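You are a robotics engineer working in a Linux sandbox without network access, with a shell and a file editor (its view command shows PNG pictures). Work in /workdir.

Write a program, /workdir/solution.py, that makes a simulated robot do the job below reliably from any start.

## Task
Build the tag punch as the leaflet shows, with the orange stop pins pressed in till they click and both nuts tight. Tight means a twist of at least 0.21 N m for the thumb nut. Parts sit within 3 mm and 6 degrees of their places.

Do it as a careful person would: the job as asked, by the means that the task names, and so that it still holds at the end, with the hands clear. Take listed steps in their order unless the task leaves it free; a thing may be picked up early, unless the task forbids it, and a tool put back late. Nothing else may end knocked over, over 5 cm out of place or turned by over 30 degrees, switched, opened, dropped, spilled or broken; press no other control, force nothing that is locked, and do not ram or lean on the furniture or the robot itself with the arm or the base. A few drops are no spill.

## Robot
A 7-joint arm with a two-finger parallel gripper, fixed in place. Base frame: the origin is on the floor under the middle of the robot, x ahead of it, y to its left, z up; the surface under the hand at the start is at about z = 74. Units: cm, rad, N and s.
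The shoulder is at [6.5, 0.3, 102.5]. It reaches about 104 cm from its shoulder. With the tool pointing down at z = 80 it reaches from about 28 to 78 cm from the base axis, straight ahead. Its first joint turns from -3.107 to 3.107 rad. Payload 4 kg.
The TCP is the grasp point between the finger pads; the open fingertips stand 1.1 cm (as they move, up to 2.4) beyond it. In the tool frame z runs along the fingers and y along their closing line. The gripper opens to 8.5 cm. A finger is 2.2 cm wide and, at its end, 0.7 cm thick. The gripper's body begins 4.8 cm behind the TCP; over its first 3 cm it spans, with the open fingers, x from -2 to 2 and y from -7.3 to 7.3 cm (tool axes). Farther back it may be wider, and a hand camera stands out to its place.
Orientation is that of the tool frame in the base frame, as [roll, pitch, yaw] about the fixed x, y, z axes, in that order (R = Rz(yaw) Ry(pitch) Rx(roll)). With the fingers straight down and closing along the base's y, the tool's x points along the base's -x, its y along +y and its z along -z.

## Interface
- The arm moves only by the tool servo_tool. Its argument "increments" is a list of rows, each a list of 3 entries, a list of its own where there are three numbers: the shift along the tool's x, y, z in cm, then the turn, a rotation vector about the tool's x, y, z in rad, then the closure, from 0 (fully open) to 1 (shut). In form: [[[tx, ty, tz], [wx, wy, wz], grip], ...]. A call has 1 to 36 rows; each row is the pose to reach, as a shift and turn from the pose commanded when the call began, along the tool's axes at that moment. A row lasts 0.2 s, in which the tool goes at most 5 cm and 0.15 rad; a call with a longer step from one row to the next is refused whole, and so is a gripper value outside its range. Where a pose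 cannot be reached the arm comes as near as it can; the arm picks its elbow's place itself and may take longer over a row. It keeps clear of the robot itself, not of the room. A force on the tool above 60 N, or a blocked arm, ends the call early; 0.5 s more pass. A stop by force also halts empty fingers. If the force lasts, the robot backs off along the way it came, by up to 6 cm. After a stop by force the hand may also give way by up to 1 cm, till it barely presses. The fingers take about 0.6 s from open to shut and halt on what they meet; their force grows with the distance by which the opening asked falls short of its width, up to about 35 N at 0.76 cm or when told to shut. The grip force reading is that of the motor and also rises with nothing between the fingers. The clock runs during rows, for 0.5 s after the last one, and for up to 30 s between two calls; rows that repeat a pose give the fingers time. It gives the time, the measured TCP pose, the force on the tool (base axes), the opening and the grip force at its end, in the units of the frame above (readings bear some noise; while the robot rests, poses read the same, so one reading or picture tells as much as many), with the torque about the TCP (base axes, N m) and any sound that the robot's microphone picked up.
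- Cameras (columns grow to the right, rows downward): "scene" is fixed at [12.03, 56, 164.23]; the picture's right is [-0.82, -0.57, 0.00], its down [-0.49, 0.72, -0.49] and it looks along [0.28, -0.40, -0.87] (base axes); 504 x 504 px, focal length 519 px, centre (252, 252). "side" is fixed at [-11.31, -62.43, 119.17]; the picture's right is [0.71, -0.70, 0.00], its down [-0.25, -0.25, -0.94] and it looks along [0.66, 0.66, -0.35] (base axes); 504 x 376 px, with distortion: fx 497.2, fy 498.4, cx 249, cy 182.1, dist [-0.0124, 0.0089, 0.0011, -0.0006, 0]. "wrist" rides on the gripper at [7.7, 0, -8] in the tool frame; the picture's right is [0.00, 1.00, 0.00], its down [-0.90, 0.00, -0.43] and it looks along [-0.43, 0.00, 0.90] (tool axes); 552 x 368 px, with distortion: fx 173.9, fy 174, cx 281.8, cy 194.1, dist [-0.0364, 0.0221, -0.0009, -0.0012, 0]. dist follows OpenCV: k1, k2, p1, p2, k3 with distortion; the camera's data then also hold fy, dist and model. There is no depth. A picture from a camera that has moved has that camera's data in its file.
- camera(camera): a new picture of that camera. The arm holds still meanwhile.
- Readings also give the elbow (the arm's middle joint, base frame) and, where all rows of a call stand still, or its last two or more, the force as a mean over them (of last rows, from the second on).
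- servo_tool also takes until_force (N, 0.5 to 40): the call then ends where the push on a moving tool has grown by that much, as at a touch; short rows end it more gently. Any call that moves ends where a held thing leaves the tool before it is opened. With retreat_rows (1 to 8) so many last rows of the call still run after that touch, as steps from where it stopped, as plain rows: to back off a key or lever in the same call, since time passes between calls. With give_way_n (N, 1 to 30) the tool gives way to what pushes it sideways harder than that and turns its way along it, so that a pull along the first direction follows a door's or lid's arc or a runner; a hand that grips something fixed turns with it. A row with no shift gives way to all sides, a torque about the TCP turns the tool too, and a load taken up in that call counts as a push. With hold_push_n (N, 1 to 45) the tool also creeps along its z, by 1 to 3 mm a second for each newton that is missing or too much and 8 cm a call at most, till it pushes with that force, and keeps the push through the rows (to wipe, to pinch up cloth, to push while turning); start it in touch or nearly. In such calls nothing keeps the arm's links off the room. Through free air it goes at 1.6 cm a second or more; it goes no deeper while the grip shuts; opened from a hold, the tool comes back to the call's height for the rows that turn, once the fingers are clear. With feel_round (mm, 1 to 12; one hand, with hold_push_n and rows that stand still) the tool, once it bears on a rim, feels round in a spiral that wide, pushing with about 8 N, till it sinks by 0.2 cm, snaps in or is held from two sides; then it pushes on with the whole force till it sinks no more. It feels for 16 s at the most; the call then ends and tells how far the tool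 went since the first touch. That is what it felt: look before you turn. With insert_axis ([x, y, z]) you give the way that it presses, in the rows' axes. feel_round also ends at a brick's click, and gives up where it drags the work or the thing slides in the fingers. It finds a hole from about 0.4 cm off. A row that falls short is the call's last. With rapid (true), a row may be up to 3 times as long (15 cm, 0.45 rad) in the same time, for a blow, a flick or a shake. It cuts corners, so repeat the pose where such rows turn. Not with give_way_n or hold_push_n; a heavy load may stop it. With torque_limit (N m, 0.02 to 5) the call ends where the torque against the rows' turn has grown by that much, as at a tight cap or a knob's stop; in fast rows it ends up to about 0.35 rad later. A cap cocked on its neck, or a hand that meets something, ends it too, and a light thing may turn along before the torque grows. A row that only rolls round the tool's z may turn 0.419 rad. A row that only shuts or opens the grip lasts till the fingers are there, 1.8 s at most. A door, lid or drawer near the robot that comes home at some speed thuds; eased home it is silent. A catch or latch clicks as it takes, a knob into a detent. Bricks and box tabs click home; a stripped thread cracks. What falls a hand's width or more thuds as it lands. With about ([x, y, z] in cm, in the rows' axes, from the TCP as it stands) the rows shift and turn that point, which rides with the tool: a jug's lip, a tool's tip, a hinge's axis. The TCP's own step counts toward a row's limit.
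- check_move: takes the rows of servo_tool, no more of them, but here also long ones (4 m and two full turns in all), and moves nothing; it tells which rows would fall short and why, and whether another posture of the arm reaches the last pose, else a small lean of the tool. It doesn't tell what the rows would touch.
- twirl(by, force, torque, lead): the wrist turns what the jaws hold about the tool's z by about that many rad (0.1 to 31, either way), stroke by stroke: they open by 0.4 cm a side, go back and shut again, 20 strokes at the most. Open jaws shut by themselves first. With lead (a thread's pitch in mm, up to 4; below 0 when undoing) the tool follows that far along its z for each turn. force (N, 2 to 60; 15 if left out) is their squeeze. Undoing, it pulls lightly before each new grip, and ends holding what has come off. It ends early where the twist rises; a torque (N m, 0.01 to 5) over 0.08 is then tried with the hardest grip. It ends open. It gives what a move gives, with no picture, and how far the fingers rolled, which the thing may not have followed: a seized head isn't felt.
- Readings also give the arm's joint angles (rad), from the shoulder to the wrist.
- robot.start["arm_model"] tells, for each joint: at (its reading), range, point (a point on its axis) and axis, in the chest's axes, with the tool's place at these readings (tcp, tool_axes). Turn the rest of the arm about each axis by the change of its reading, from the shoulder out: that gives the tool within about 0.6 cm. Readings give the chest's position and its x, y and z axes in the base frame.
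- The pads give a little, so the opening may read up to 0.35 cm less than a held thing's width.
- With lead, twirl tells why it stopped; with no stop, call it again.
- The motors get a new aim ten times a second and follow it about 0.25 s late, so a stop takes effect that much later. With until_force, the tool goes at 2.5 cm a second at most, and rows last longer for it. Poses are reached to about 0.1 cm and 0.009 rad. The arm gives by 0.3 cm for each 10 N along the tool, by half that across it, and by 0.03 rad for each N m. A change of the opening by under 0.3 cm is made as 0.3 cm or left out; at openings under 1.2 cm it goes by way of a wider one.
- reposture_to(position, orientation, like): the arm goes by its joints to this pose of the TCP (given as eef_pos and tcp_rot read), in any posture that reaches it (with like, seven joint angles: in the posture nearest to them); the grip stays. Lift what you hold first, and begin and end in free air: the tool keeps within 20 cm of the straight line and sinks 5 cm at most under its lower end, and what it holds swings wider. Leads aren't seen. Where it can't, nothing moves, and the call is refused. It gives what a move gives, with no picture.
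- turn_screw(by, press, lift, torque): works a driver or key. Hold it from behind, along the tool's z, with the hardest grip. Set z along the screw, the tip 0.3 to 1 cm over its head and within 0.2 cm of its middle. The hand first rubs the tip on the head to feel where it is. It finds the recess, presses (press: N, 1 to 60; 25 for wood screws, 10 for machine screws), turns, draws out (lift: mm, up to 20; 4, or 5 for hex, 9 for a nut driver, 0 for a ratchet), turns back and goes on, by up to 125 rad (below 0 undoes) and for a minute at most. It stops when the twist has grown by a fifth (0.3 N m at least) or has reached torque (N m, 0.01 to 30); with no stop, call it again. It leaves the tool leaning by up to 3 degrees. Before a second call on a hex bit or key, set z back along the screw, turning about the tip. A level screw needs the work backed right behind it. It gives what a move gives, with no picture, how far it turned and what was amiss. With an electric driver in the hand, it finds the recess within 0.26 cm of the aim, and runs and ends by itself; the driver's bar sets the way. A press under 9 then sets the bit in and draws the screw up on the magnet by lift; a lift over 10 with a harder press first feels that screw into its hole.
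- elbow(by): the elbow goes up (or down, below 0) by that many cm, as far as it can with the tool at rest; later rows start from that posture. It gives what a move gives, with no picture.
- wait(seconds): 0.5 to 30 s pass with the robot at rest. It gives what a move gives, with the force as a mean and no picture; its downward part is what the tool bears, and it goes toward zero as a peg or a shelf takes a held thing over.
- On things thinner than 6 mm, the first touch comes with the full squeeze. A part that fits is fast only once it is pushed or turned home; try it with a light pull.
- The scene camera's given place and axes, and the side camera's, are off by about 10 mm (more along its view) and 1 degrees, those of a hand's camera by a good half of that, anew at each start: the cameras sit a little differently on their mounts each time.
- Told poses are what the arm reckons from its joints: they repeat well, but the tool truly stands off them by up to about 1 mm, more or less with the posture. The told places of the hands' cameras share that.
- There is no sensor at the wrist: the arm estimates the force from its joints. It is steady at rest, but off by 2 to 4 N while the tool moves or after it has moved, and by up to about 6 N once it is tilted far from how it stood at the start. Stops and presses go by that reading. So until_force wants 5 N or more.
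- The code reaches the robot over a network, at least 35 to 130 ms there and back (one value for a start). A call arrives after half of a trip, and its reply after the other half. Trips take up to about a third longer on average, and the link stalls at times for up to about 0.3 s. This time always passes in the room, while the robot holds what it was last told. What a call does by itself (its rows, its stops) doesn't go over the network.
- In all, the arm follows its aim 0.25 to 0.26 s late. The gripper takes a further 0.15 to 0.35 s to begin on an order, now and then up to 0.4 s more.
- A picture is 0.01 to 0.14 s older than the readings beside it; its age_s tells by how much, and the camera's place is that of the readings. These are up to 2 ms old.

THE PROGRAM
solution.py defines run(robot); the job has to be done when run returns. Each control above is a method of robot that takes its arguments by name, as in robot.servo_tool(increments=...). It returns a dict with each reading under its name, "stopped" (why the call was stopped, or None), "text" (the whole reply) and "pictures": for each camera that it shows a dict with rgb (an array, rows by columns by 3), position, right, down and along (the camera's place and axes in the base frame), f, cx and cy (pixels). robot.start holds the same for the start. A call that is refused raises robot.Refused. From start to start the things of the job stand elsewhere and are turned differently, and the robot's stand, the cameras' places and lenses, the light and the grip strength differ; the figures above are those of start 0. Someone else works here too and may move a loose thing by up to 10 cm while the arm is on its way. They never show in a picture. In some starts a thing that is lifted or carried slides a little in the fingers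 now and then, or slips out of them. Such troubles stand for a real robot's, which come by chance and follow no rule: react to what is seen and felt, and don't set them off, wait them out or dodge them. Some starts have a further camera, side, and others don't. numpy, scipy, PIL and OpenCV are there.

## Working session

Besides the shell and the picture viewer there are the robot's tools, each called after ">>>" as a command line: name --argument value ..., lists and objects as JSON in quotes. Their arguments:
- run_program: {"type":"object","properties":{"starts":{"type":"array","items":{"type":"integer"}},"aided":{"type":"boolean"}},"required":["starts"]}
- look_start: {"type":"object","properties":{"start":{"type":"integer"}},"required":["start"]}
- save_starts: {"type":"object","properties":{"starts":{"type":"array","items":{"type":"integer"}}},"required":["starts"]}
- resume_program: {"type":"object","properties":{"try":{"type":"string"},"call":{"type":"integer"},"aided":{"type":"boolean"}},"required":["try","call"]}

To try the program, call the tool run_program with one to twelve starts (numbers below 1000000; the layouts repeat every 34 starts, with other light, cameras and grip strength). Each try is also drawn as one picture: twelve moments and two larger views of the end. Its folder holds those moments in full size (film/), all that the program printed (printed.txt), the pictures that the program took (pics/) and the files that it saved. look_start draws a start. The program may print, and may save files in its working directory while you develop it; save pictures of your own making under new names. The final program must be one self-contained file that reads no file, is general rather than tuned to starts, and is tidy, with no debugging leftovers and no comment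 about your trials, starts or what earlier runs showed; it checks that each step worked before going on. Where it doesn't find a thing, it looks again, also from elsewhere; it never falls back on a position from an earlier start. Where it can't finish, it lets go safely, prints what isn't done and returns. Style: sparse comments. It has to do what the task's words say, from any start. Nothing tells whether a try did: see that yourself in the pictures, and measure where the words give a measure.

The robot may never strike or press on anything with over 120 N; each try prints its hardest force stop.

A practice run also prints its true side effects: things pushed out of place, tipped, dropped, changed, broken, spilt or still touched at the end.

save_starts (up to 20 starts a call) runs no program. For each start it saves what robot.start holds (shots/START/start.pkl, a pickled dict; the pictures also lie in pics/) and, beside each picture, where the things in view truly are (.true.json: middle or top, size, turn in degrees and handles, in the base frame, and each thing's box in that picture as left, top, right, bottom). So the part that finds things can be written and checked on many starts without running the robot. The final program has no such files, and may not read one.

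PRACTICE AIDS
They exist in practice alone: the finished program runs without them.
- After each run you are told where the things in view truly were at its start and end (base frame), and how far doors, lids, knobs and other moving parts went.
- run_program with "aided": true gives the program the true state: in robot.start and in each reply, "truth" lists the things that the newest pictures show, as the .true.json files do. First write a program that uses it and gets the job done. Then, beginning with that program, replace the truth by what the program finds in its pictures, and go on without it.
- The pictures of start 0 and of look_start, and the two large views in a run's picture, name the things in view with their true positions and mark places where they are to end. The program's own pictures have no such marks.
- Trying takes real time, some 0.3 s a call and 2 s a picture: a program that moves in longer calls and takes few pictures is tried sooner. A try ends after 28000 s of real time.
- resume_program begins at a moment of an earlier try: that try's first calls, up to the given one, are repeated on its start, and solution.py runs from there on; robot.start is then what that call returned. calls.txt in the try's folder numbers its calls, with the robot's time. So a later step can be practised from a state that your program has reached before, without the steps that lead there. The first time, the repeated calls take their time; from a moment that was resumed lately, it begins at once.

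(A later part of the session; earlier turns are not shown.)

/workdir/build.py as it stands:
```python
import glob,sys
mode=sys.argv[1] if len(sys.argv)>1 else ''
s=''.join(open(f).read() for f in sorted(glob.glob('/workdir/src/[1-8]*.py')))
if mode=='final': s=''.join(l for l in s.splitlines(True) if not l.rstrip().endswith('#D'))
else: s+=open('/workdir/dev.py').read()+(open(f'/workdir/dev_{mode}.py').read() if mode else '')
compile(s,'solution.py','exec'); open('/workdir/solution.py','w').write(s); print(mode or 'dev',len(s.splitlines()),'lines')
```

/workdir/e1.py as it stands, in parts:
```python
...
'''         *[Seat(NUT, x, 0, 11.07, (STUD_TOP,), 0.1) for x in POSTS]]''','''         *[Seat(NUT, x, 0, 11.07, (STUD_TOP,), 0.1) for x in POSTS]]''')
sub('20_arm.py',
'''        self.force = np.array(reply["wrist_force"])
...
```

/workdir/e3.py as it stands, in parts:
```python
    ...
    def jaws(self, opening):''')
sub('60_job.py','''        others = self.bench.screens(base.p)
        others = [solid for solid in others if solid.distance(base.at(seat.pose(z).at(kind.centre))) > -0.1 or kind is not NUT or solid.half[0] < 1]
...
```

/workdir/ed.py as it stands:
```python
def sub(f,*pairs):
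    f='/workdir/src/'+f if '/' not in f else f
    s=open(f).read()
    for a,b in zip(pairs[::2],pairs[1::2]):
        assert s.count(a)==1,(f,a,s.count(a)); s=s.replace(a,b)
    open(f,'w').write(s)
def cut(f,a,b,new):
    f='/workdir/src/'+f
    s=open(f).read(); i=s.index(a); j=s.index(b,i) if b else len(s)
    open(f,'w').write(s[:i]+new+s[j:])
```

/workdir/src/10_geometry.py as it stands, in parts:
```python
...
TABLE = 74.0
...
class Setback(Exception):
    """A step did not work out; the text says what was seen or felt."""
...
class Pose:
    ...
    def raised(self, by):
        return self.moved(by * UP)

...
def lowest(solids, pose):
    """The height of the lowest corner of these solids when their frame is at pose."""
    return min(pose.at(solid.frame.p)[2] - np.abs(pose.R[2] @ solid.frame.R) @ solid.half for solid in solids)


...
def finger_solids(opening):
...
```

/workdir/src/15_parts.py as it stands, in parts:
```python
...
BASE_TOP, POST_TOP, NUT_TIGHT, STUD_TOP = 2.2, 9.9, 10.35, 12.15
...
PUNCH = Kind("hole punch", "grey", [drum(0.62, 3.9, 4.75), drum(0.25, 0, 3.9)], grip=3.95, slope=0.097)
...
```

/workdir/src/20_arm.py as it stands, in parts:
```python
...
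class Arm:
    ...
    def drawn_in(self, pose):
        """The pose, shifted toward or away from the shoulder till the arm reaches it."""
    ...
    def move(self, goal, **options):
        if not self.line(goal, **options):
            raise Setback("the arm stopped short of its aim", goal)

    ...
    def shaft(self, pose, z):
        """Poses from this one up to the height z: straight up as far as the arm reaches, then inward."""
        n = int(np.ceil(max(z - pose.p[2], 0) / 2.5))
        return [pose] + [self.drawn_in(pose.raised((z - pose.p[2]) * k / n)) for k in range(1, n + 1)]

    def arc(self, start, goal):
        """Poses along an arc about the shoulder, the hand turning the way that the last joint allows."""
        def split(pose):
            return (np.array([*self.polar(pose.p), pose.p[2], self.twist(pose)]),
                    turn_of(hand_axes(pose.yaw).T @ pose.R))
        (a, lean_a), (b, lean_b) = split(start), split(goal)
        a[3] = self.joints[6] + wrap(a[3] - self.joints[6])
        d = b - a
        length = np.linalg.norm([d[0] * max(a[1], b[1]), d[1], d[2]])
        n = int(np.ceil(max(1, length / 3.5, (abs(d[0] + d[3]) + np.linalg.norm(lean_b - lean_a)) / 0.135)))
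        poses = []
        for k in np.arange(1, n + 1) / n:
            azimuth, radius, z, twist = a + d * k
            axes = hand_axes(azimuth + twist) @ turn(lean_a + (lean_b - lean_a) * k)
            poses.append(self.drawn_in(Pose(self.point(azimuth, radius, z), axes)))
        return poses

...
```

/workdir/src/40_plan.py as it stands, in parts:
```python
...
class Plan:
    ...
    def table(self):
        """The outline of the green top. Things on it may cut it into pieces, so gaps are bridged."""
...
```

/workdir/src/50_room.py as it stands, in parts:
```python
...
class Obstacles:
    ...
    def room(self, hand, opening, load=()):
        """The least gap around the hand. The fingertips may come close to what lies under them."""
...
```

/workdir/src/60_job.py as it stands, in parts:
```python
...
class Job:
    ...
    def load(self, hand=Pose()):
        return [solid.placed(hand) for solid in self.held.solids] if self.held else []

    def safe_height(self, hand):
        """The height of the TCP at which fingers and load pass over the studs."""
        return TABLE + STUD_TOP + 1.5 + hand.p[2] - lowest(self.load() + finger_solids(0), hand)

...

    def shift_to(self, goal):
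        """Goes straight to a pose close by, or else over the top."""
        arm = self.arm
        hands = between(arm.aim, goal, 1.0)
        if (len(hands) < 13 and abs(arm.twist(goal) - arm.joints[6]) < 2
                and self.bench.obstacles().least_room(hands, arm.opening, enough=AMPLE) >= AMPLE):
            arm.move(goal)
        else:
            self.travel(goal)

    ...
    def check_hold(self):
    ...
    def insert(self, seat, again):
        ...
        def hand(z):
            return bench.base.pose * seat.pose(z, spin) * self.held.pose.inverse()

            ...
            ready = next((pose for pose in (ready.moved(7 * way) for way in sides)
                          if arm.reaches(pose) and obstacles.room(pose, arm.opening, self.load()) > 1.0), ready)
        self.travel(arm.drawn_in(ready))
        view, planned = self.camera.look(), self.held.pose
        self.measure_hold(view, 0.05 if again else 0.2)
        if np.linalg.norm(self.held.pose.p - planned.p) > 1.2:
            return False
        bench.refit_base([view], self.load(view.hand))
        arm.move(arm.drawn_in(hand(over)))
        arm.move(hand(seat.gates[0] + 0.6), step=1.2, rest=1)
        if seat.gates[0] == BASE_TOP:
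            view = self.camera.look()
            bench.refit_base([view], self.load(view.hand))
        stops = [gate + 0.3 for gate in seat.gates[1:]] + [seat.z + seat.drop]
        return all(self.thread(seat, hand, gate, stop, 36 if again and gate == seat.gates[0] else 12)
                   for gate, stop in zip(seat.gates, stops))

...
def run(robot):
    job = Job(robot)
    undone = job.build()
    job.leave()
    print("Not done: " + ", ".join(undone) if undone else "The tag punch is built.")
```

>>> run_program --starts '[0,1,2,3,4,5,6,7,8,9]' --aided true

```text
start 0: the program ran to its end; ended at 325 s after 194 calls; force stops 0; side effects: none; picture: runs/039_start0/film.png
truly, at the start (base frame, cm): punch base middle [47.1, 12.1, 80.1], turned -106.0 degrees; die plate middle [39.1, 40.4, 75.6], turned 3.0 degrees; stripper plate middle [39.2, -19.3, 75.6], turned 15.0 degrees; punch plate middle [38.7, 48.2, 75.6], turned 3.0 degrees; head plate middle [49.6, -29.8, 75.6], turned -31.0 degrees; die button middle [43.4, 25.9, 74.9], turned -74.0 degrees; hole punch middle [29.9, -1.4, 76.4], turned -9.0 degrees; die button middle [36.8, 5.5, 74.9], turned -19.0 degrees; hole punch middle [36.9, -8.1, 76.4], turned -45.0 degrees; die button middle [35.8, 11.7, 74.9], turned 170.0 degrees; hole punch middle [52.7, -1.5, 76.4], turned 91.0 degrees; spacer collar middle [42.3, 30.1, 74.4], turned -177.0 degrees; rubber spring middle [58.5, 5.4, 75.2], turned -40.0 degrees; washer middle [57.6, 40.2, 75.3], turned -91.0 degrees; spacer collar middle [50.4, 31.3, 74.4], turned 1.0 degrees; rubber spring middle [58.5, 12.4, 75.2], turned -116.0 degrees
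truly, at the end (base frame, cm): punch base middle [47.1, 12.1, 80.1], turned -106.0 degrees; die plate middle [39.1, 40.4, 75.6], turned 3.0 degrees; stripper plate middle [39.2, -19.3, 75.6], turned 15.0 degrees; punch plate middle [38.7, 48.2, 75.6], turned 3.0 degrees; head plate middle [49.6, -29.8, 75.6], turned -31.0 degrees; die button middle [60.2, -20.0, 74.8], turned 169.0 degrees; hole punch middle [29.9, -1.4, 76.4], turned -9.0 degrees; die button middle [66.2, -20.5, 74.8], turned -10.0 degrees; hole punch middle [36.9, -8.1, 76.4], turned -45.0 degrees; die button middle [58.6, -15.5, 74.8], turned 180.0 degrees; hole punch middle [52.7, -1.5, 76.4], turned 91.0 degrees; spacer collar middle [42.3, 30.1, 74.4], turned -177.0 degrees; rubber spring middle [50.0, -40.2, 75.4], turned 72.0 degrees; washer middle [57.6, 40.2, 75.3], turned -91.0 degrees; spacer collar middle [50.4, 31.3, 74.4], turned 1.0 degrees; rubber spring middle [37.2, -33.8, 75.4], turned -145.0 degrees
7

start 1: the program ran to its end; ended at 497 s after 320 calls; force stops 0; side effects: punch die on the floor; punch spring on the floor; picture: runs/039_start1/film.png
truly, at the start (base frame, cm): punch base middle [35.4, 39.0, 80.1], turned -45.0 degrees; die plate middle [8.9, 55.1, 75.6], turned 43.0 degrees; stripper plate middle [54.9, 13.5, 75.6], turned 69.0 degrees; punch plate middle [3.5, 60.8, 75.6], turned 43.0 degrees; head plate middle [65.3, 8.6, 75.7], turned -94.0 degrees; die button middle [34.6, 11.8, 74.9], turned 154.0 degrees; hole punch middle [30.3, 28.4, 76.4], turned -148.0 degrees; die button middle [38.3, 24.5, 74.9], turned 82.0 degrees; hole punch middle [16.5, 33.7, 76.4], turned -113.0 degrees; die button middle [45.0, 46.9,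 74.9], turned -75.0 degrees; hole punch middle [63.2, 33.6, 76.4], turned 31.0 degrees; spacer collar middle [35.1, 21.5, 74.4], turned 107.0 degrees; rubber spring middle [39.4, 47.5, 75.2], turned 32.0 degrees; washer middle [30.7, 58.3, 75.3], turned -58.0 degrees; spacer collar middle [28.2, 22.6, 74.4], turned 117.0 degrees; rubber spring middle [25.0, 66.2, 75.2], turned 149.0 degrees
truly, at the end (base frame, cm): punch base middle [35.4, 39.0, 80.1], turned -45.0 degrees; die plate middle [8.9, 55.1, 75.6], turned 43.0 degrees; stripper plate middle [54.9, 13.5, 75.6], turned 69.0 degrees; punch plate middle [3.5, 60.8, 75.6], turned 43.0 degrees; head plate middle [65.3, 8.6, 75.7], turned -94.0 degrees; die button middle [127.7, 2.2, 0.8], turned -119.0 degrees; hole punch middle [30.3, 28.4, 76.4], turned -148.0 degrees; die button middle [10.8, 44.4, 74.8], turned 21.0 degrees; hole punch middle [16.5, 33.7, 76.4], turned -113.0 degrees; die button middle [24.6, 44.9, 74.8], turned -83.0 degrees; hole punch middle [63.2, 33.6, 76.4], turned 31.0 degrees; spacer collar middle [35.1, 21.5, 74.4], turned 107.0 degrees; rubber spring middle [88.8, 45.5, 1.4], turned 4.0 degrees; washer middle [30.7, 58.3, 75.3], turned -58.0 degrees; spacer collar middle [28.2, 22.6, 74.4], turned 117.0 degrees; rubber spring middle [57.5, -5.0, 75.2], turned 28.0 degrees
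13

start 2: the program ran to its end; ended at 375 s after 243 calls; force stops 0; side effects: none; picture: runs/039_start2/film.png
truly, at the start (base frame, cm): punch base middle [26.0, 36.5, 80.1], turned -44.0 degrees; die plate middle [17.4, 50.6, 75.6], turned 47.0 degrees; stripper plate middle [54.1, 15.2, 75.6], turned 45.0 degrees; punch plate middle [11.7, 56.0, 75.6], turned 47.0 degrees; head plate middle [51.6, 4.7, 75.5], turned -133.0 degrees; die button middle [50.5, 34.6, 74.9], turned 153.0 degrees; hole punch middle [64.5, 23.5, 76.4], turned 173.0 degrees; die button middle [23.6, 26.2, 74.9], turned -140.0 degrees; hole punch middle [33.9, 13.5, 76.4], turned -86.0 degrees; die button middle [41.6, 5.1, 74.9], turned -92.0 degrees; hole punch middle [36.3, 47.9, 76.4], turned 123.0 degrees; spacer collar middle [27.7, 72.4, 74.4], turned -170.0 degrees; rubber spring middle [12.5, 36.6, 75.2], turned 125.0 degrees; washer middle [28.7, 58.2, 75.3], turned -46.0 degrees; spacer collar middle [39.0, 21.5, 74.4], turned -129.0 degrees; rubber spring middle [17.5, 30.7, 75.2], turned 159.0 degrees
truly, at the end (base frame, cm): punch base middle [26.0, 36.5, 80.1], turned -44.0 degrees; die plate middle [17.4, 50.6, 75.6], turned 47.0 degrees; stripper plate middle [54.1, 15.2, 75.6], turned 45.0 degrees; punch plate middle [11.7, 56.0, 75.6], turned 47.0 degrees; head plate middle [51.6, 4.7, 75.5], turned -133.0 degrees; die button middle [46.2, 41.7, 74.9], turned 151.0 degrees; hole punch middle [64.5, 23.5, 76.4], turned 173.0 degrees; die button middle [57.9, -5.3, 74.8], turned -175.0 degrees; hole punch middle [33.9, 13.5, 76.4], turned -86.0 degrees; die button middle [72.2, 7.4, 74.8], turned -49.0 degrees; hole punch middle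 [36.3, 47.9, 76.4], turned 123.0 degrees; spacer collar middle [27.7, 72.4, 74.4], turned -170.0 degrees; rubber spring middle [-6.2, 54.8, 75.2], turned 142.0 degrees; washer middle [28.7, 58.2, 75.3], turned -46.0 degrees; spacer collar middle [39.0, 21.5, 74.4], turned -129.0 degrees; rubber spring middle [1.4, 60.2, 75.4], turned 135.0 degrees
10

start 3: the program ran to its end; ended at 219 s after 137 calls; force stops 0; side effects: none; picture: runs/039_start3/film.png
truly, at the start (base frame, cm): punch base middle [44.9, 43.2, 80.1], turned 123.0 degrees; die plate middle [24.2, 58.3, 75.6], turned 56.0 degrees; stripper plate middle [59.3, 21.4, 75.6], turned 39.0 degrees; punch plate middle [17.8, 62.6, 75.6], turned 56.0 degrees; head plate middle [64.0, 8.6, 75.4], turned 15.0 degrees; die button middle [24.6, 38.0, 74.9], turned -133.0 degrees; hole punch middle [34.6, 37.2, 76.4], turned -57.0 degrees; die button middle [20.7, 41.9, 74.9], turned -149.0 degrees; hole punch middle [40.9, 32.8, 76.4], turned 119.0 degrees; die button middle [51.5, 56.0, 74.9], turned -163.0 degrees; hole punch middle [42.5, 23.4, 76.4], turned -116.0 degrees; spacer collar middle [47.4, 59.8, 74.4], turned 76.0 degrees; rubber spring middle [27.3, 49.3, 75.2], turned -141.0 degrees; washer middle [33.1, 71.5, 75.3], turned -45.0 degrees; spacer collar middle [32.3, 34.3, 74.4], turned 39.0 degrees; rubber spring middle [31.7, 80.1, 75.2], turned 127.0 degrees
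truly, at the end (base frame, cm): punch base middle [44.9, 43.2, 80.1], turned 123.0 degrees; die plate middle [24.2, 58.3, 75.6], turned 56.0 degrees; stripper plate middle [59.3, 21.4, 75.6], turned 39.0 degrees; punch plate middle [17.8, 62.6, 75.6], turned 56.0 degrees; head plate middle [64.0, 8.6, 75.4], turned 15.0 degrees; die button middle [27.7, 33.1, 74.9], turned -131.0 degrees; hole punch middle [34.6, 37.2, 76.4], turned -57.0 degrees; die button middle [67.7, 3.3, 74.8], turned 26.0 degrees; hole punch middle [40.9, 32.8, 76.4], turned 119.0 degrees; die button middle [68.8, -5.9, 74.8], turned 49.0 degrees; hole punch middle [42.5, 23.4, 76.4], turned -116.0 degrees; spacer collar middle [47.4, 59.8, 74.4], turned 76.0 degrees; rubber spring middle [6.0, 64.3, 75.4], turned -48.0 degrees; washer middle [33.1, 71.5, 75.3], turned -45.0 degrees; spacer collar middle [32.3, 34.3, 74.4], turned 39.0 degrees; rubber spring middle [71.6, -8.0, 75.4], turned -12.0 degrees
5

start 4: the program ran to its end; ended at 388 s after 257 calls; force stops 0; side effects: none; picture: runs/039_start4/film.png
truly, at the start (base frame, cm): punch base middle [42.4, 43.0, 80.1], turned 76.0 degrees; die plate middle [18.6, 57.1, 75.6], turned 50.0 degrees; stripper plate middle [60.1, 11.9, 75.6], turned 51.0 degrees; punch plate middle [12.6, 62.1, 75.6], turned 50.0 degrees; head plate middle [66.9, 0.1, 75.2], turned 74.0 degrees; die button middle [25.8, 39.7, 74.9], turned 134.0 degrees; hole punch middle [80.7, 25.4, 76.4], turned 77.0 degrees; die button middle [46.9, 26.4, 74.9], turned -43.0 degrees; hole punch middle [27.5, 33.8, 76.4], turned 124.0 degrees; die button middle [31.0, 30.5, 74.9], turned 36.0 degrees; hole punch middle [63.7, 28.7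, 76.4], turned 149.0 degrees; spacer collar middle [28.1, 25.5, 74.4], turned 159.0 degrees; rubber spring middle [37.2, 73.5, 75.2], turned -75.0 degrees; washer middle [35.1, 63.9, 75.3], turned -68.0 degrees; spacer collar middle [21.6, 34.4, 74.4], turned 83.0 degrees; rubber spring middle [27.8, 67.7, 75.2], turned 34.0 degrees
truly, at the end (base frame, cm): punch base middle [42.4, 43.0, 80.1], turned 76.0 degrees; die plate middle [18.6, 57.1, 75.6], turned 50.0 degrees; stripper plate middle [60.1, 11.9, 75.6], turned 51.0 degrees; punch plate middle [12.6, 62.1, 75.6], turned 50.0 degrees; head plate middle [66.9, 0.1, 75.2], turned 74.0 degrees; die button middle [39.6, 24.2, 74.8], turned 46.0 degrees; hole punch middle [80.7, 25.4, 76.4], turned 77.0 degrees; die button middle [57.0, 39.1, 74.8], turned -114.0 degrees; hole punch middle [27.5, 33.8, 76.4], turned 124.0 degrees; die button middle [54.9, 30.1, 75.1], turned -28.0 degrees; hole punch middle [63.7, 28.7, 76.4], turned 149.0 degrees; spacer collar middle [28.1, 25.5, 74.4], turned 159.0 degrees; rubber spring middle [25.1, 47.6, 75.4], turned 22.0 degrees; washer middle [35.1, 63.9, 75.3], turned -68.0 degrees; spacer collar middle [21.6, 34.4, 74.4], turned 83.0 degrees; rubber spring middle [22.2, 45.5, 75.4], turned 68.0 degrees
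10

start 5: the program ran to its end; ended at 412 s after 277 calls; force stops 0; side effects: none; picture: runs/039_start5/film.png
truly, at the start (base frame, cm): punch base middle [20.4, 46.2, 80.1], turned -40.0 degrees; die plate middle [5.2, 61.5, 75.6], turned 33.0 degrees; stripper plate middle [50.0, 20.1, 75.6], turned 49.0 degrees; punch plate middle [1.0, 68.1, 75.6], turned 33.0 degrees; head plate middle [52.9, 7.2, 75.7], turned -109.0 degrees; die button middle [28.4, 24.0, 74.9], turned 86.0 degrees; hole punch middle [58.8, 36.9, 76.4], turned 85.0 degrees; die button middle [33.0, 48.5, 74.9], turned -144.0 degrees; hole punch middle [63.1, 33.1, 76.4], turned 23.0 degrees; die button middle [9.0, 54.5, 74.9], turned 108.0 degrees; hole punch middle [42.7, 54.2, 76.4], turned 147.0 degrees; spacer collar middle [4.1, 39.7, 74.4], turned -155.0 degrees; rubber spring middle [1.8, 45.0, 75.2], turned -108.0 degrees; washer middle [26.9, 75.1, 75.3], turned -56.0 degrees; spacer collar middle [32.4, 60.2, 74.4], turned 149.0 degrees; rubber spring middle [8.2, 44.3, 75.2], turned 137.0 degrees
truly, at the end (base frame, cm): punch base middle [20.4, 46.2, 80.1], turned -40.0 degrees; die plate middle [5.2, 61.5, 75.6], turned 33.0 degrees; stripper plate middle [50.0, 20.1, 75.6], turned 49.0 degrees; punch plate middle [1.0, 68.1, 75.6], turned 33.0 degrees; head plate middle [52.9, 7.2, 75.7], turned -109.0 degrees; die button middle [23.3, 63.3, 74.8], turned 170.0 degrees; hole punch middle [58.8, 36.3, 74.9], turned 112.0 degrees; die button middle [35.2, 47.2, 74.8], turned -109.0 degrees; hole punch middle [58.2, 36.5, 74.5], turned 30.0 degrees; die button middle [36.6, 38.7, 74.8], turned 103.0 degrees; hole punch middle [42.7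, 54.2, 76.4], turned 147.0 degrees; spacer collar middle [4.1, 39.7, 74.4], turned -155.0 degrees; rubber spring middle [54.2, 41.4, 75.4], turned -91.0 degrees; washer middle [26.9, 75.1, 75.3], turned -56.0 degrees; spacer collar middle [32.4, 60.2, 74.4], turned 149.0 degrees; rubber spring middle [31.9, 30.4, 75.2], turned 94.0 degrees
11

start 6: the program ran to its end; ended at 414 s after 285 calls; force stops 0; side effects: none; picture: runs/039_start6/film.png
truly, at the start (base frame, cm): punch base middle [38.9, 42.5, 80.1], turned -45.0 degrees; die plate middle [20.5, 66.3, 75.6], turned 44.0 degrees; stripper plate middle [56.2, 19.5, 75.6], turned 43.0 degrees; punch plate middle [15.1, 71.9, 75.6], turned 44.0 degrees; head plate middle [65.0, 6.9, 75.2], turned -94.0 degrees; die button middle [27.0, 28.1, 74.9], turned -174.0 degrees; hole punch middle [34.7, 35.8, 76.4], turned -50.0 degrees; die button middle [40.7, 55.8, 74.9], turned 35.0 degrees; hole punch middle [48.7, 50.2, 76.4], turned 66.0 degrees; die button middle [9.2, 58.6, 74.9], turned 104.0 degrees; hole punch middle [53.0, 44.5, 76.4], turned -38.0 degrees; spacer collar middle [32.5, 57.5, 74.4], turned -31.0 degrees; rubber spring middle [33.3, 29.5, 75.2], turned 144.0 degrees; washer middle [33.8, 64.7, 75.3], turned -43.0 degrees; spacer collar middle [54.4, 40.0, 74.4], turned -32.0 degrees; rubber spring middle [18.6, 44.2, 75.2], turned 45.0 degrees
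truly, at the end (base frame, cm): punch base middle [38.9, 42.5, 80.1], turned -45.0 degrees; die plate middle [20.5, 66.3, 75.6], turned 44.0 degrees; stripper plate middle [56.2, 19.5, 75.6], turned 43.0 degrees; punch plate middle [15.1, 71.9, 75.6], turned 44.0 degrees; head plate middle [65.0, 6.9, 75.2], turned -94.0 degrees; die button middle [33.2, 22.9, 74.9], turned -175.0 degrees; hole punch middle [34.7, 35.8, 76.4], turned -50.0 degrees; die button middle [21.0, 38.2, 74.9], turned 102.0 degrees; hole punch middle [48.7, 50.2, 76.4], turned 66.0 degrees; die button middle [6.5, 58.0, 74.8], turned 85.0 degrees; hole punch middle [53.0, 44.5, 76.4], turned -38.0 degrees; spacer collar middle [32.5, 57.5, 74.4], turned -31.0 degrees; rubber spring middle [20.0, 56.3, 75.4], turned -98.0 degrees; washer middle [33.8, 64.7, 75.3], turned -43.0 degrees; spacer collar middle [54.4, 40.0, 74.4], turned -32.0 degrees; rubber spring middle [60.1, 36.9, 75.2], turned 21.0 degrees
12

start 7: the program ran to its end; ended at 307 s after 195 calls; force stops 0; side effects: none; picture: runs/039_start7/film.png
truly, at the start (base frame, cm): punch base middle [39.7, 47.2, 80.1], turned -42.0 degrees; die plate middle [18.9, 66.0, 75.6], turned 47.0 degrees; stripper plate middle [56.6, 19.6, 75.6], turned 33.0 degrees; punch plate middle [13.2, 71.3, 75.6], turned 47.0 degrees; head plate middle [80.4, 22.8, 74.6], turned 47.0 degrees; die button middle [48.3, 52.1, 74.9], turned -150.0 degrees; hole punch middle [40.5, 25.3, 76.4], turned 5.0 degrees; die button middle [31.3, 43.6, 74.9], turned 115.0 degrees; hole punch middle [48.5, 37.1, 76.4], turned -66.0 degrees; die button middle [40.6, 62.2, 74.9], turned -94.0 degrees; hole punch middle [38.8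, 30.2, 76.4], turned -47.0 degrees; spacer collar middle [23.7, 58.7, 74.4], turned -156.0 degrees; rubber spring middle [27.8, 37.3, 75.2], turned 112.0 degrees; washer middle [32.2, 70.1, 75.3], turned -59.0 degrees; spacer collar middle [53.0, 48.9, 74.4], turned 127.0 degrees; rubber spring middle [10.7, 52.8, 75.2], turned 54.0 degrees
truly, at the end (base frame, cm): punch base middle [39.7, 47.2, 80.1], turned -42.0 degrees; die plate middle [18.9, 66.0, 75.6], turned 47.0 degrees; stripper plate middle [56.6, 19.6, 75.6], turned 33.0 degrees; punch plate middle [13.2, 71.3, 75.6], turned 47.0 degrees; head plate middle [80.4, 22.8, 74.6], turned 47.0 degrees; die button middle [69.7, 10.9, 74.8], turned -134.0 degrees; hole punch middle [40.5, 25.3, 76.4], turned 5.0 degrees; die button middle [63.7, 1.8, 74.8], turned 42.0 degrees; hole punch middle [48.5, 37.1, 76.4], turned -66.0 degrees; die button middle [21.5, 47.1, 74.8], turned -76.0 degrees; hole punch middle [38.8, 30.2, 76.4], turned -47.0 degrees; spacer collar middle [23.7, 58.7, 74.4], turned -156.0 degrees; rubber spring middle [36.8, 26.3, 75.4], turned -71.0 degrees; washer middle [32.2, 70.1, 75.3], turned -59.0 degrees; spacer collar middle [53.0, 48.9, 74.4], turned 127.0 degrees; rubber spring middle [69.6, -0.5, 75.4], turned -43.0 degrees
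7

start 8: the program ran to its end; ended at 301 s after 195 calls; force stops 0; side effects: none; picture: runs/039_start8/film.png
truly, at the start (base frame, cm): punch base middle [39.1, 48.3, 80.1], turned -42.0 degrees; die plate middle [18.0, 72.6, 75.6], turned 42.0 degrees; stripper plate middle [61.2, 27.7, 75.6], turned 53.0 degrees; punch plate middle [12.7, 78.4, 75.6], turned 42.0 degrees; head plate middle [60.1, 11.8, 74.6], turned -168.0 degrees; die button middle [24.5, 63.7, 74.9], turned -1.0 degrees; hole punch middle [27.3, 47.0, 76.4], turned 76.0 degrees; die button middle [23.9, 48.9, 74.9], turned 61.0 degrees; hole punch middle [34.3, 28.9, 76.4], turned 92.0 degrees; die button middle [48.9, 21.5, 74.9], turned 47.0 degrees; hole punch middle [46.4, 18.1, 76.4], turned -57.0 degrees; spacer collar middle [47.6, 54.0, 74.4], turned 60.0 degrees; rubber spring middle [15.5, 46.6, 75.2], turned -13.0 degrees; washer middle [26.9, 71.3, 75.3], turned -42.0 degrees; spacer collar middle [53.6, 49.4, 74.4], turned -54.0 degrees; rubber spring middle [26.6, 55.5, 75.2], turned -79.0 degrees
truly, at the end (base frame, cm): punch base middle [39.1, 48.3, 80.1], turned -42.0 degrees; die plate middle [18.0, 72.6, 75.6], turned 42.0 degrees; stripper plate middle [61.2, 27.7, 75.6], turned 53.0 degrees; punch plate middle [12.7, 78.4, 75.6], turned 42.0 degrees; head plate middle [60.1, 11.8, 74.6], turned -168.0 degrees; die button middle [26.9, 39.5, 74.8], turned -114.0 degrees; hole punch middle [27.3, 47.0, 76.4], turned 76.0 degrees; die button middle [4.8, 67.0, 74.8], turned 155.0 degrees; hole punch middle [34.3, 28.9, 76.4], turned 92.0 degrees; die button middle [30.4, 36.4, 74.8], turned 85.0 degrees; hole punch middle [46.4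, 18.1, 76.4], turned -57.0 degrees; spacer collar middle [47.6, 54.0, 74.4], turned 60.0 degrees; rubber spring middle [15.0, 58.1, 75.4], turned -19.0 degrees; washer middle [26.9, 71.3, 75.3], turned -42.0 degrees; spacer collar middle [53.6, 49.4, 74.4], turned -54.0 degrees; rubber spring middle [18.4, 63.4, 75.4], turned -56.0 degrees
7

start 9: the program ran to its end; ended at 332 s after 214 calls; force stops 0; side effects: none; picture: runs/039_start9/film.png
truly, at the start (base frame, cm): punch base middle [26.5, 44.5, 80.1], turned 144.0 degrees; die plate middle [5.6, 59.3, 75.6], turned 38.0 degrees; stripper plate middle [49.4, 14.3, 75.6], turned 28.0 degrees; punch plate middle [0.7, 65.4, 75.6], turned 38.0 degrees; head plate middle [48.7, 3.7, 75.8], turned -165.0 degrees; die button middle [16.6, 40.4, 74.9], turned -131.0 degrees; hole punch middle [28.2, 24.1, 76.4], turned -6.0 degrees; die button middle [14.9, 37.1, 74.9], turned -42.0 degrees; hole punch middle [45.7, 33.5, 76.4], turned -143.0 degrees; die button middle [11.3, 35.3, 74.9], turned 11.0 degrees; hole punch middle [41.5, 31.9, 76.4], turned -59.0 degrees; spacer collar middle [10.0, 46.2, 74.4], turned -91.0 degrees; rubber spring middle [40.5, 38.8, 75.2], turned -132.0 degrees; washer middle [29.0, 62.1, 75.3], turned -70.0 degrees; spacer collar middle [18.6, 62.5, 74.4], turned -103.0 degrees; rubber spring middle [50.3, 45.9, 75.2], turned -32.0 degrees
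truly, at the end (base frame, cm): punch base middle [26.5, 44.5, 80.1], turned 144.0 degrees; die plate middle [5.6, 59.3, 75.6], turned 38.0 degrees; stripper plate middle [49.4, 14.3, 75.6], turned 28.0 degrees; punch plate middle [0.7, 65.4, 75.6], turned 38.0 degrees; head plate middle [48.7, 3.7, 75.8], turned -165.0 degrees; die button middle [67.1, 30.6, 74.8], turned -21.0 degrees; hole punch middle [28.2, 24.1, 76.4], turned -6.0 degrees; die button middle [68.6, 16.8, 74.8], turned 180.0 degrees; hole punch middle [45.7, 33.5, 76.4], turned -143.0 degrees; die button middle [72.5, 12.0, 74.8], turned 28.0 degrees; hole punch middle [41.5, 31.9, 76.4], turned -59.0 degrees; spacer collar middle [10.0, 46.2, 74.4], turned -91.0 degrees; rubber spring middle [40.5, 50.6, 75.4], turned -92.0 degrees; washer middle [29.0, 62.1, 75.3], turned -70.0 degrees; spacer collar middle [18.6, 62.5, 74.4], turned -103.0 degrees; rubber spring middle [60.5, 32.2, 75.4], turned -166.0 degrees
8
```

```bash
cd /workdir; cat > t82.py <<'E'
import glob,pickle,sys,collections
D=collections.defaultdict(list)
for f in sorted(glob.glob(f'runs/{sys.argv[1]}_start*/roll.pkl')):
    for e in pickle.load(open(f,'rb')):
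        if isinstance(e,str): print(f,e); continue
        D[e[1:3]+e[:1]].append('LOST' if e[3]=='lost' else '%d%s'%(e[3],'u' if e[4]=='up' else ''))
for k in sorted(D): print(k,' '.join(D[k]))
E
python3 t82.py 039
```

```text
runs/039_start2/roll.pkl ot where it was seen
runs/039_start3/roll.pkl ot where it was seen
runs/039_start6/roll.pkl ot where it was seen
(2.5, 1.6, 'button') 1 1u 2u 2 1u 2u 4 3 2u
(2.5, 1.6, 'spring') 1u 1u 1u 1 2u 2u 1 1u 4 1u
(2.5, 3.4, 'button') 4u 2u 5u 2u 2u 3u 2u 5u 6
(2.5, 3.4, 'spring') 3u 2u 4u 5u 3u 3u 0
(5.3, 1.6, 'button') 6u 4u 3 3 1 3 6u 4u 2 2u 4 4
(5.3, 1.6, 'spring') 1u 1u 1u 1u 2 6 2u 1u 5u 2u
(5.3, 3.4, 'button') 2 0 3 3 7 4
(5.3, 3.4, 'spring') 2u 57 5u 0u 2u 2u 1 2 7
(13.6, 3.4, 'button') 125 16 17 4 6u 7 6 3 12
(13.6, 3.4, 'spring') 4 17 6 6 15 8
```

```bash
cd /workdir; python3 - <<'E'
from ed import *
cut('60_job.py','    def safe_height(self, hand):','    def shift_to(self, goal):','''    def safe_height(self, hand, over=STUD_TOP + 1.5):
        """The height of the TCP at which fingers and load pass that far over the table."""
        return TABLE + over + hand.p[2] - lowest(self.load() + finger_solids(0), hand)

    def travel(self, goal):
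        """Goes over whatever is in the way. A part that could roll off if it fell is carried low and slowly."""
        arm, obstacles = self.arm, self.bench.obstacles()
        over, step = (PUNCH.height + 0.6, 1.7) if self.held and self.held.kind.round else (STUD_TOP + 1.5, 3.5)

        def at(hand, z):
            return arm.drawn_in(hand.raised(z - hand.p[2]))

        def needed(hand):
            heights = self.safe_height(hand, over) + np.arange(21)
            return next((z for z in heights if obstacles.room(at(hand, z), arm.opening, self.load()) >= 1), heights[-1])

        hands = [arm.aim] + arm.arc(arm.aim, goal, step)
        needs, rows = np.array([needed(hand) for hand in hands]), np.arange(len(hands))
        needs[[0, -1]] = np.maximum(needs[[0, -1]], (arm.aim.p[2], goal.p[2]))
        heights = [np.max(needs - step * np.maximum(abs(rows - row) - 2, 0)) for row in rows]
        arrived = arm.run(arm.shaft(arm.aim, heights[0]) + list(map(at, hands, heights)) + arm.shaft(goal, heights[-1])[::-1])
        self.check_hold()
        if not arrived:
            raise Setback("the arm stopped on its way", goal)

''')
sub('60_job.py','arm.move(arm.drawn_in(hand(over)))','arm.move(arm.drawn_in(hand(over)), step=1.7)')
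sub('20_arm.py','def arc(self, start, goal):','def arc(self, start, goal, step=3.5):','length / 3.5','length / step')
E
python3 build.py; grep -n "arm.arc\|self.arc" src/*
```

```text
dev 1986 lines
src/60_job.py:42:        hands = [arm.aim] + arm.arc(arm.aim, goal, step)
src/60_job.py:92:                arm.run(arm.arc(arm.aim, Pose(arm.point(azimuth, radius, 108), hand_axes(azimuth, lean))))
```

```bash
cd /workdir; python3 build.py quick; cat dev_quick.py
```

```text
quick 1988 lines

Job.tighten = lambda s: None
```

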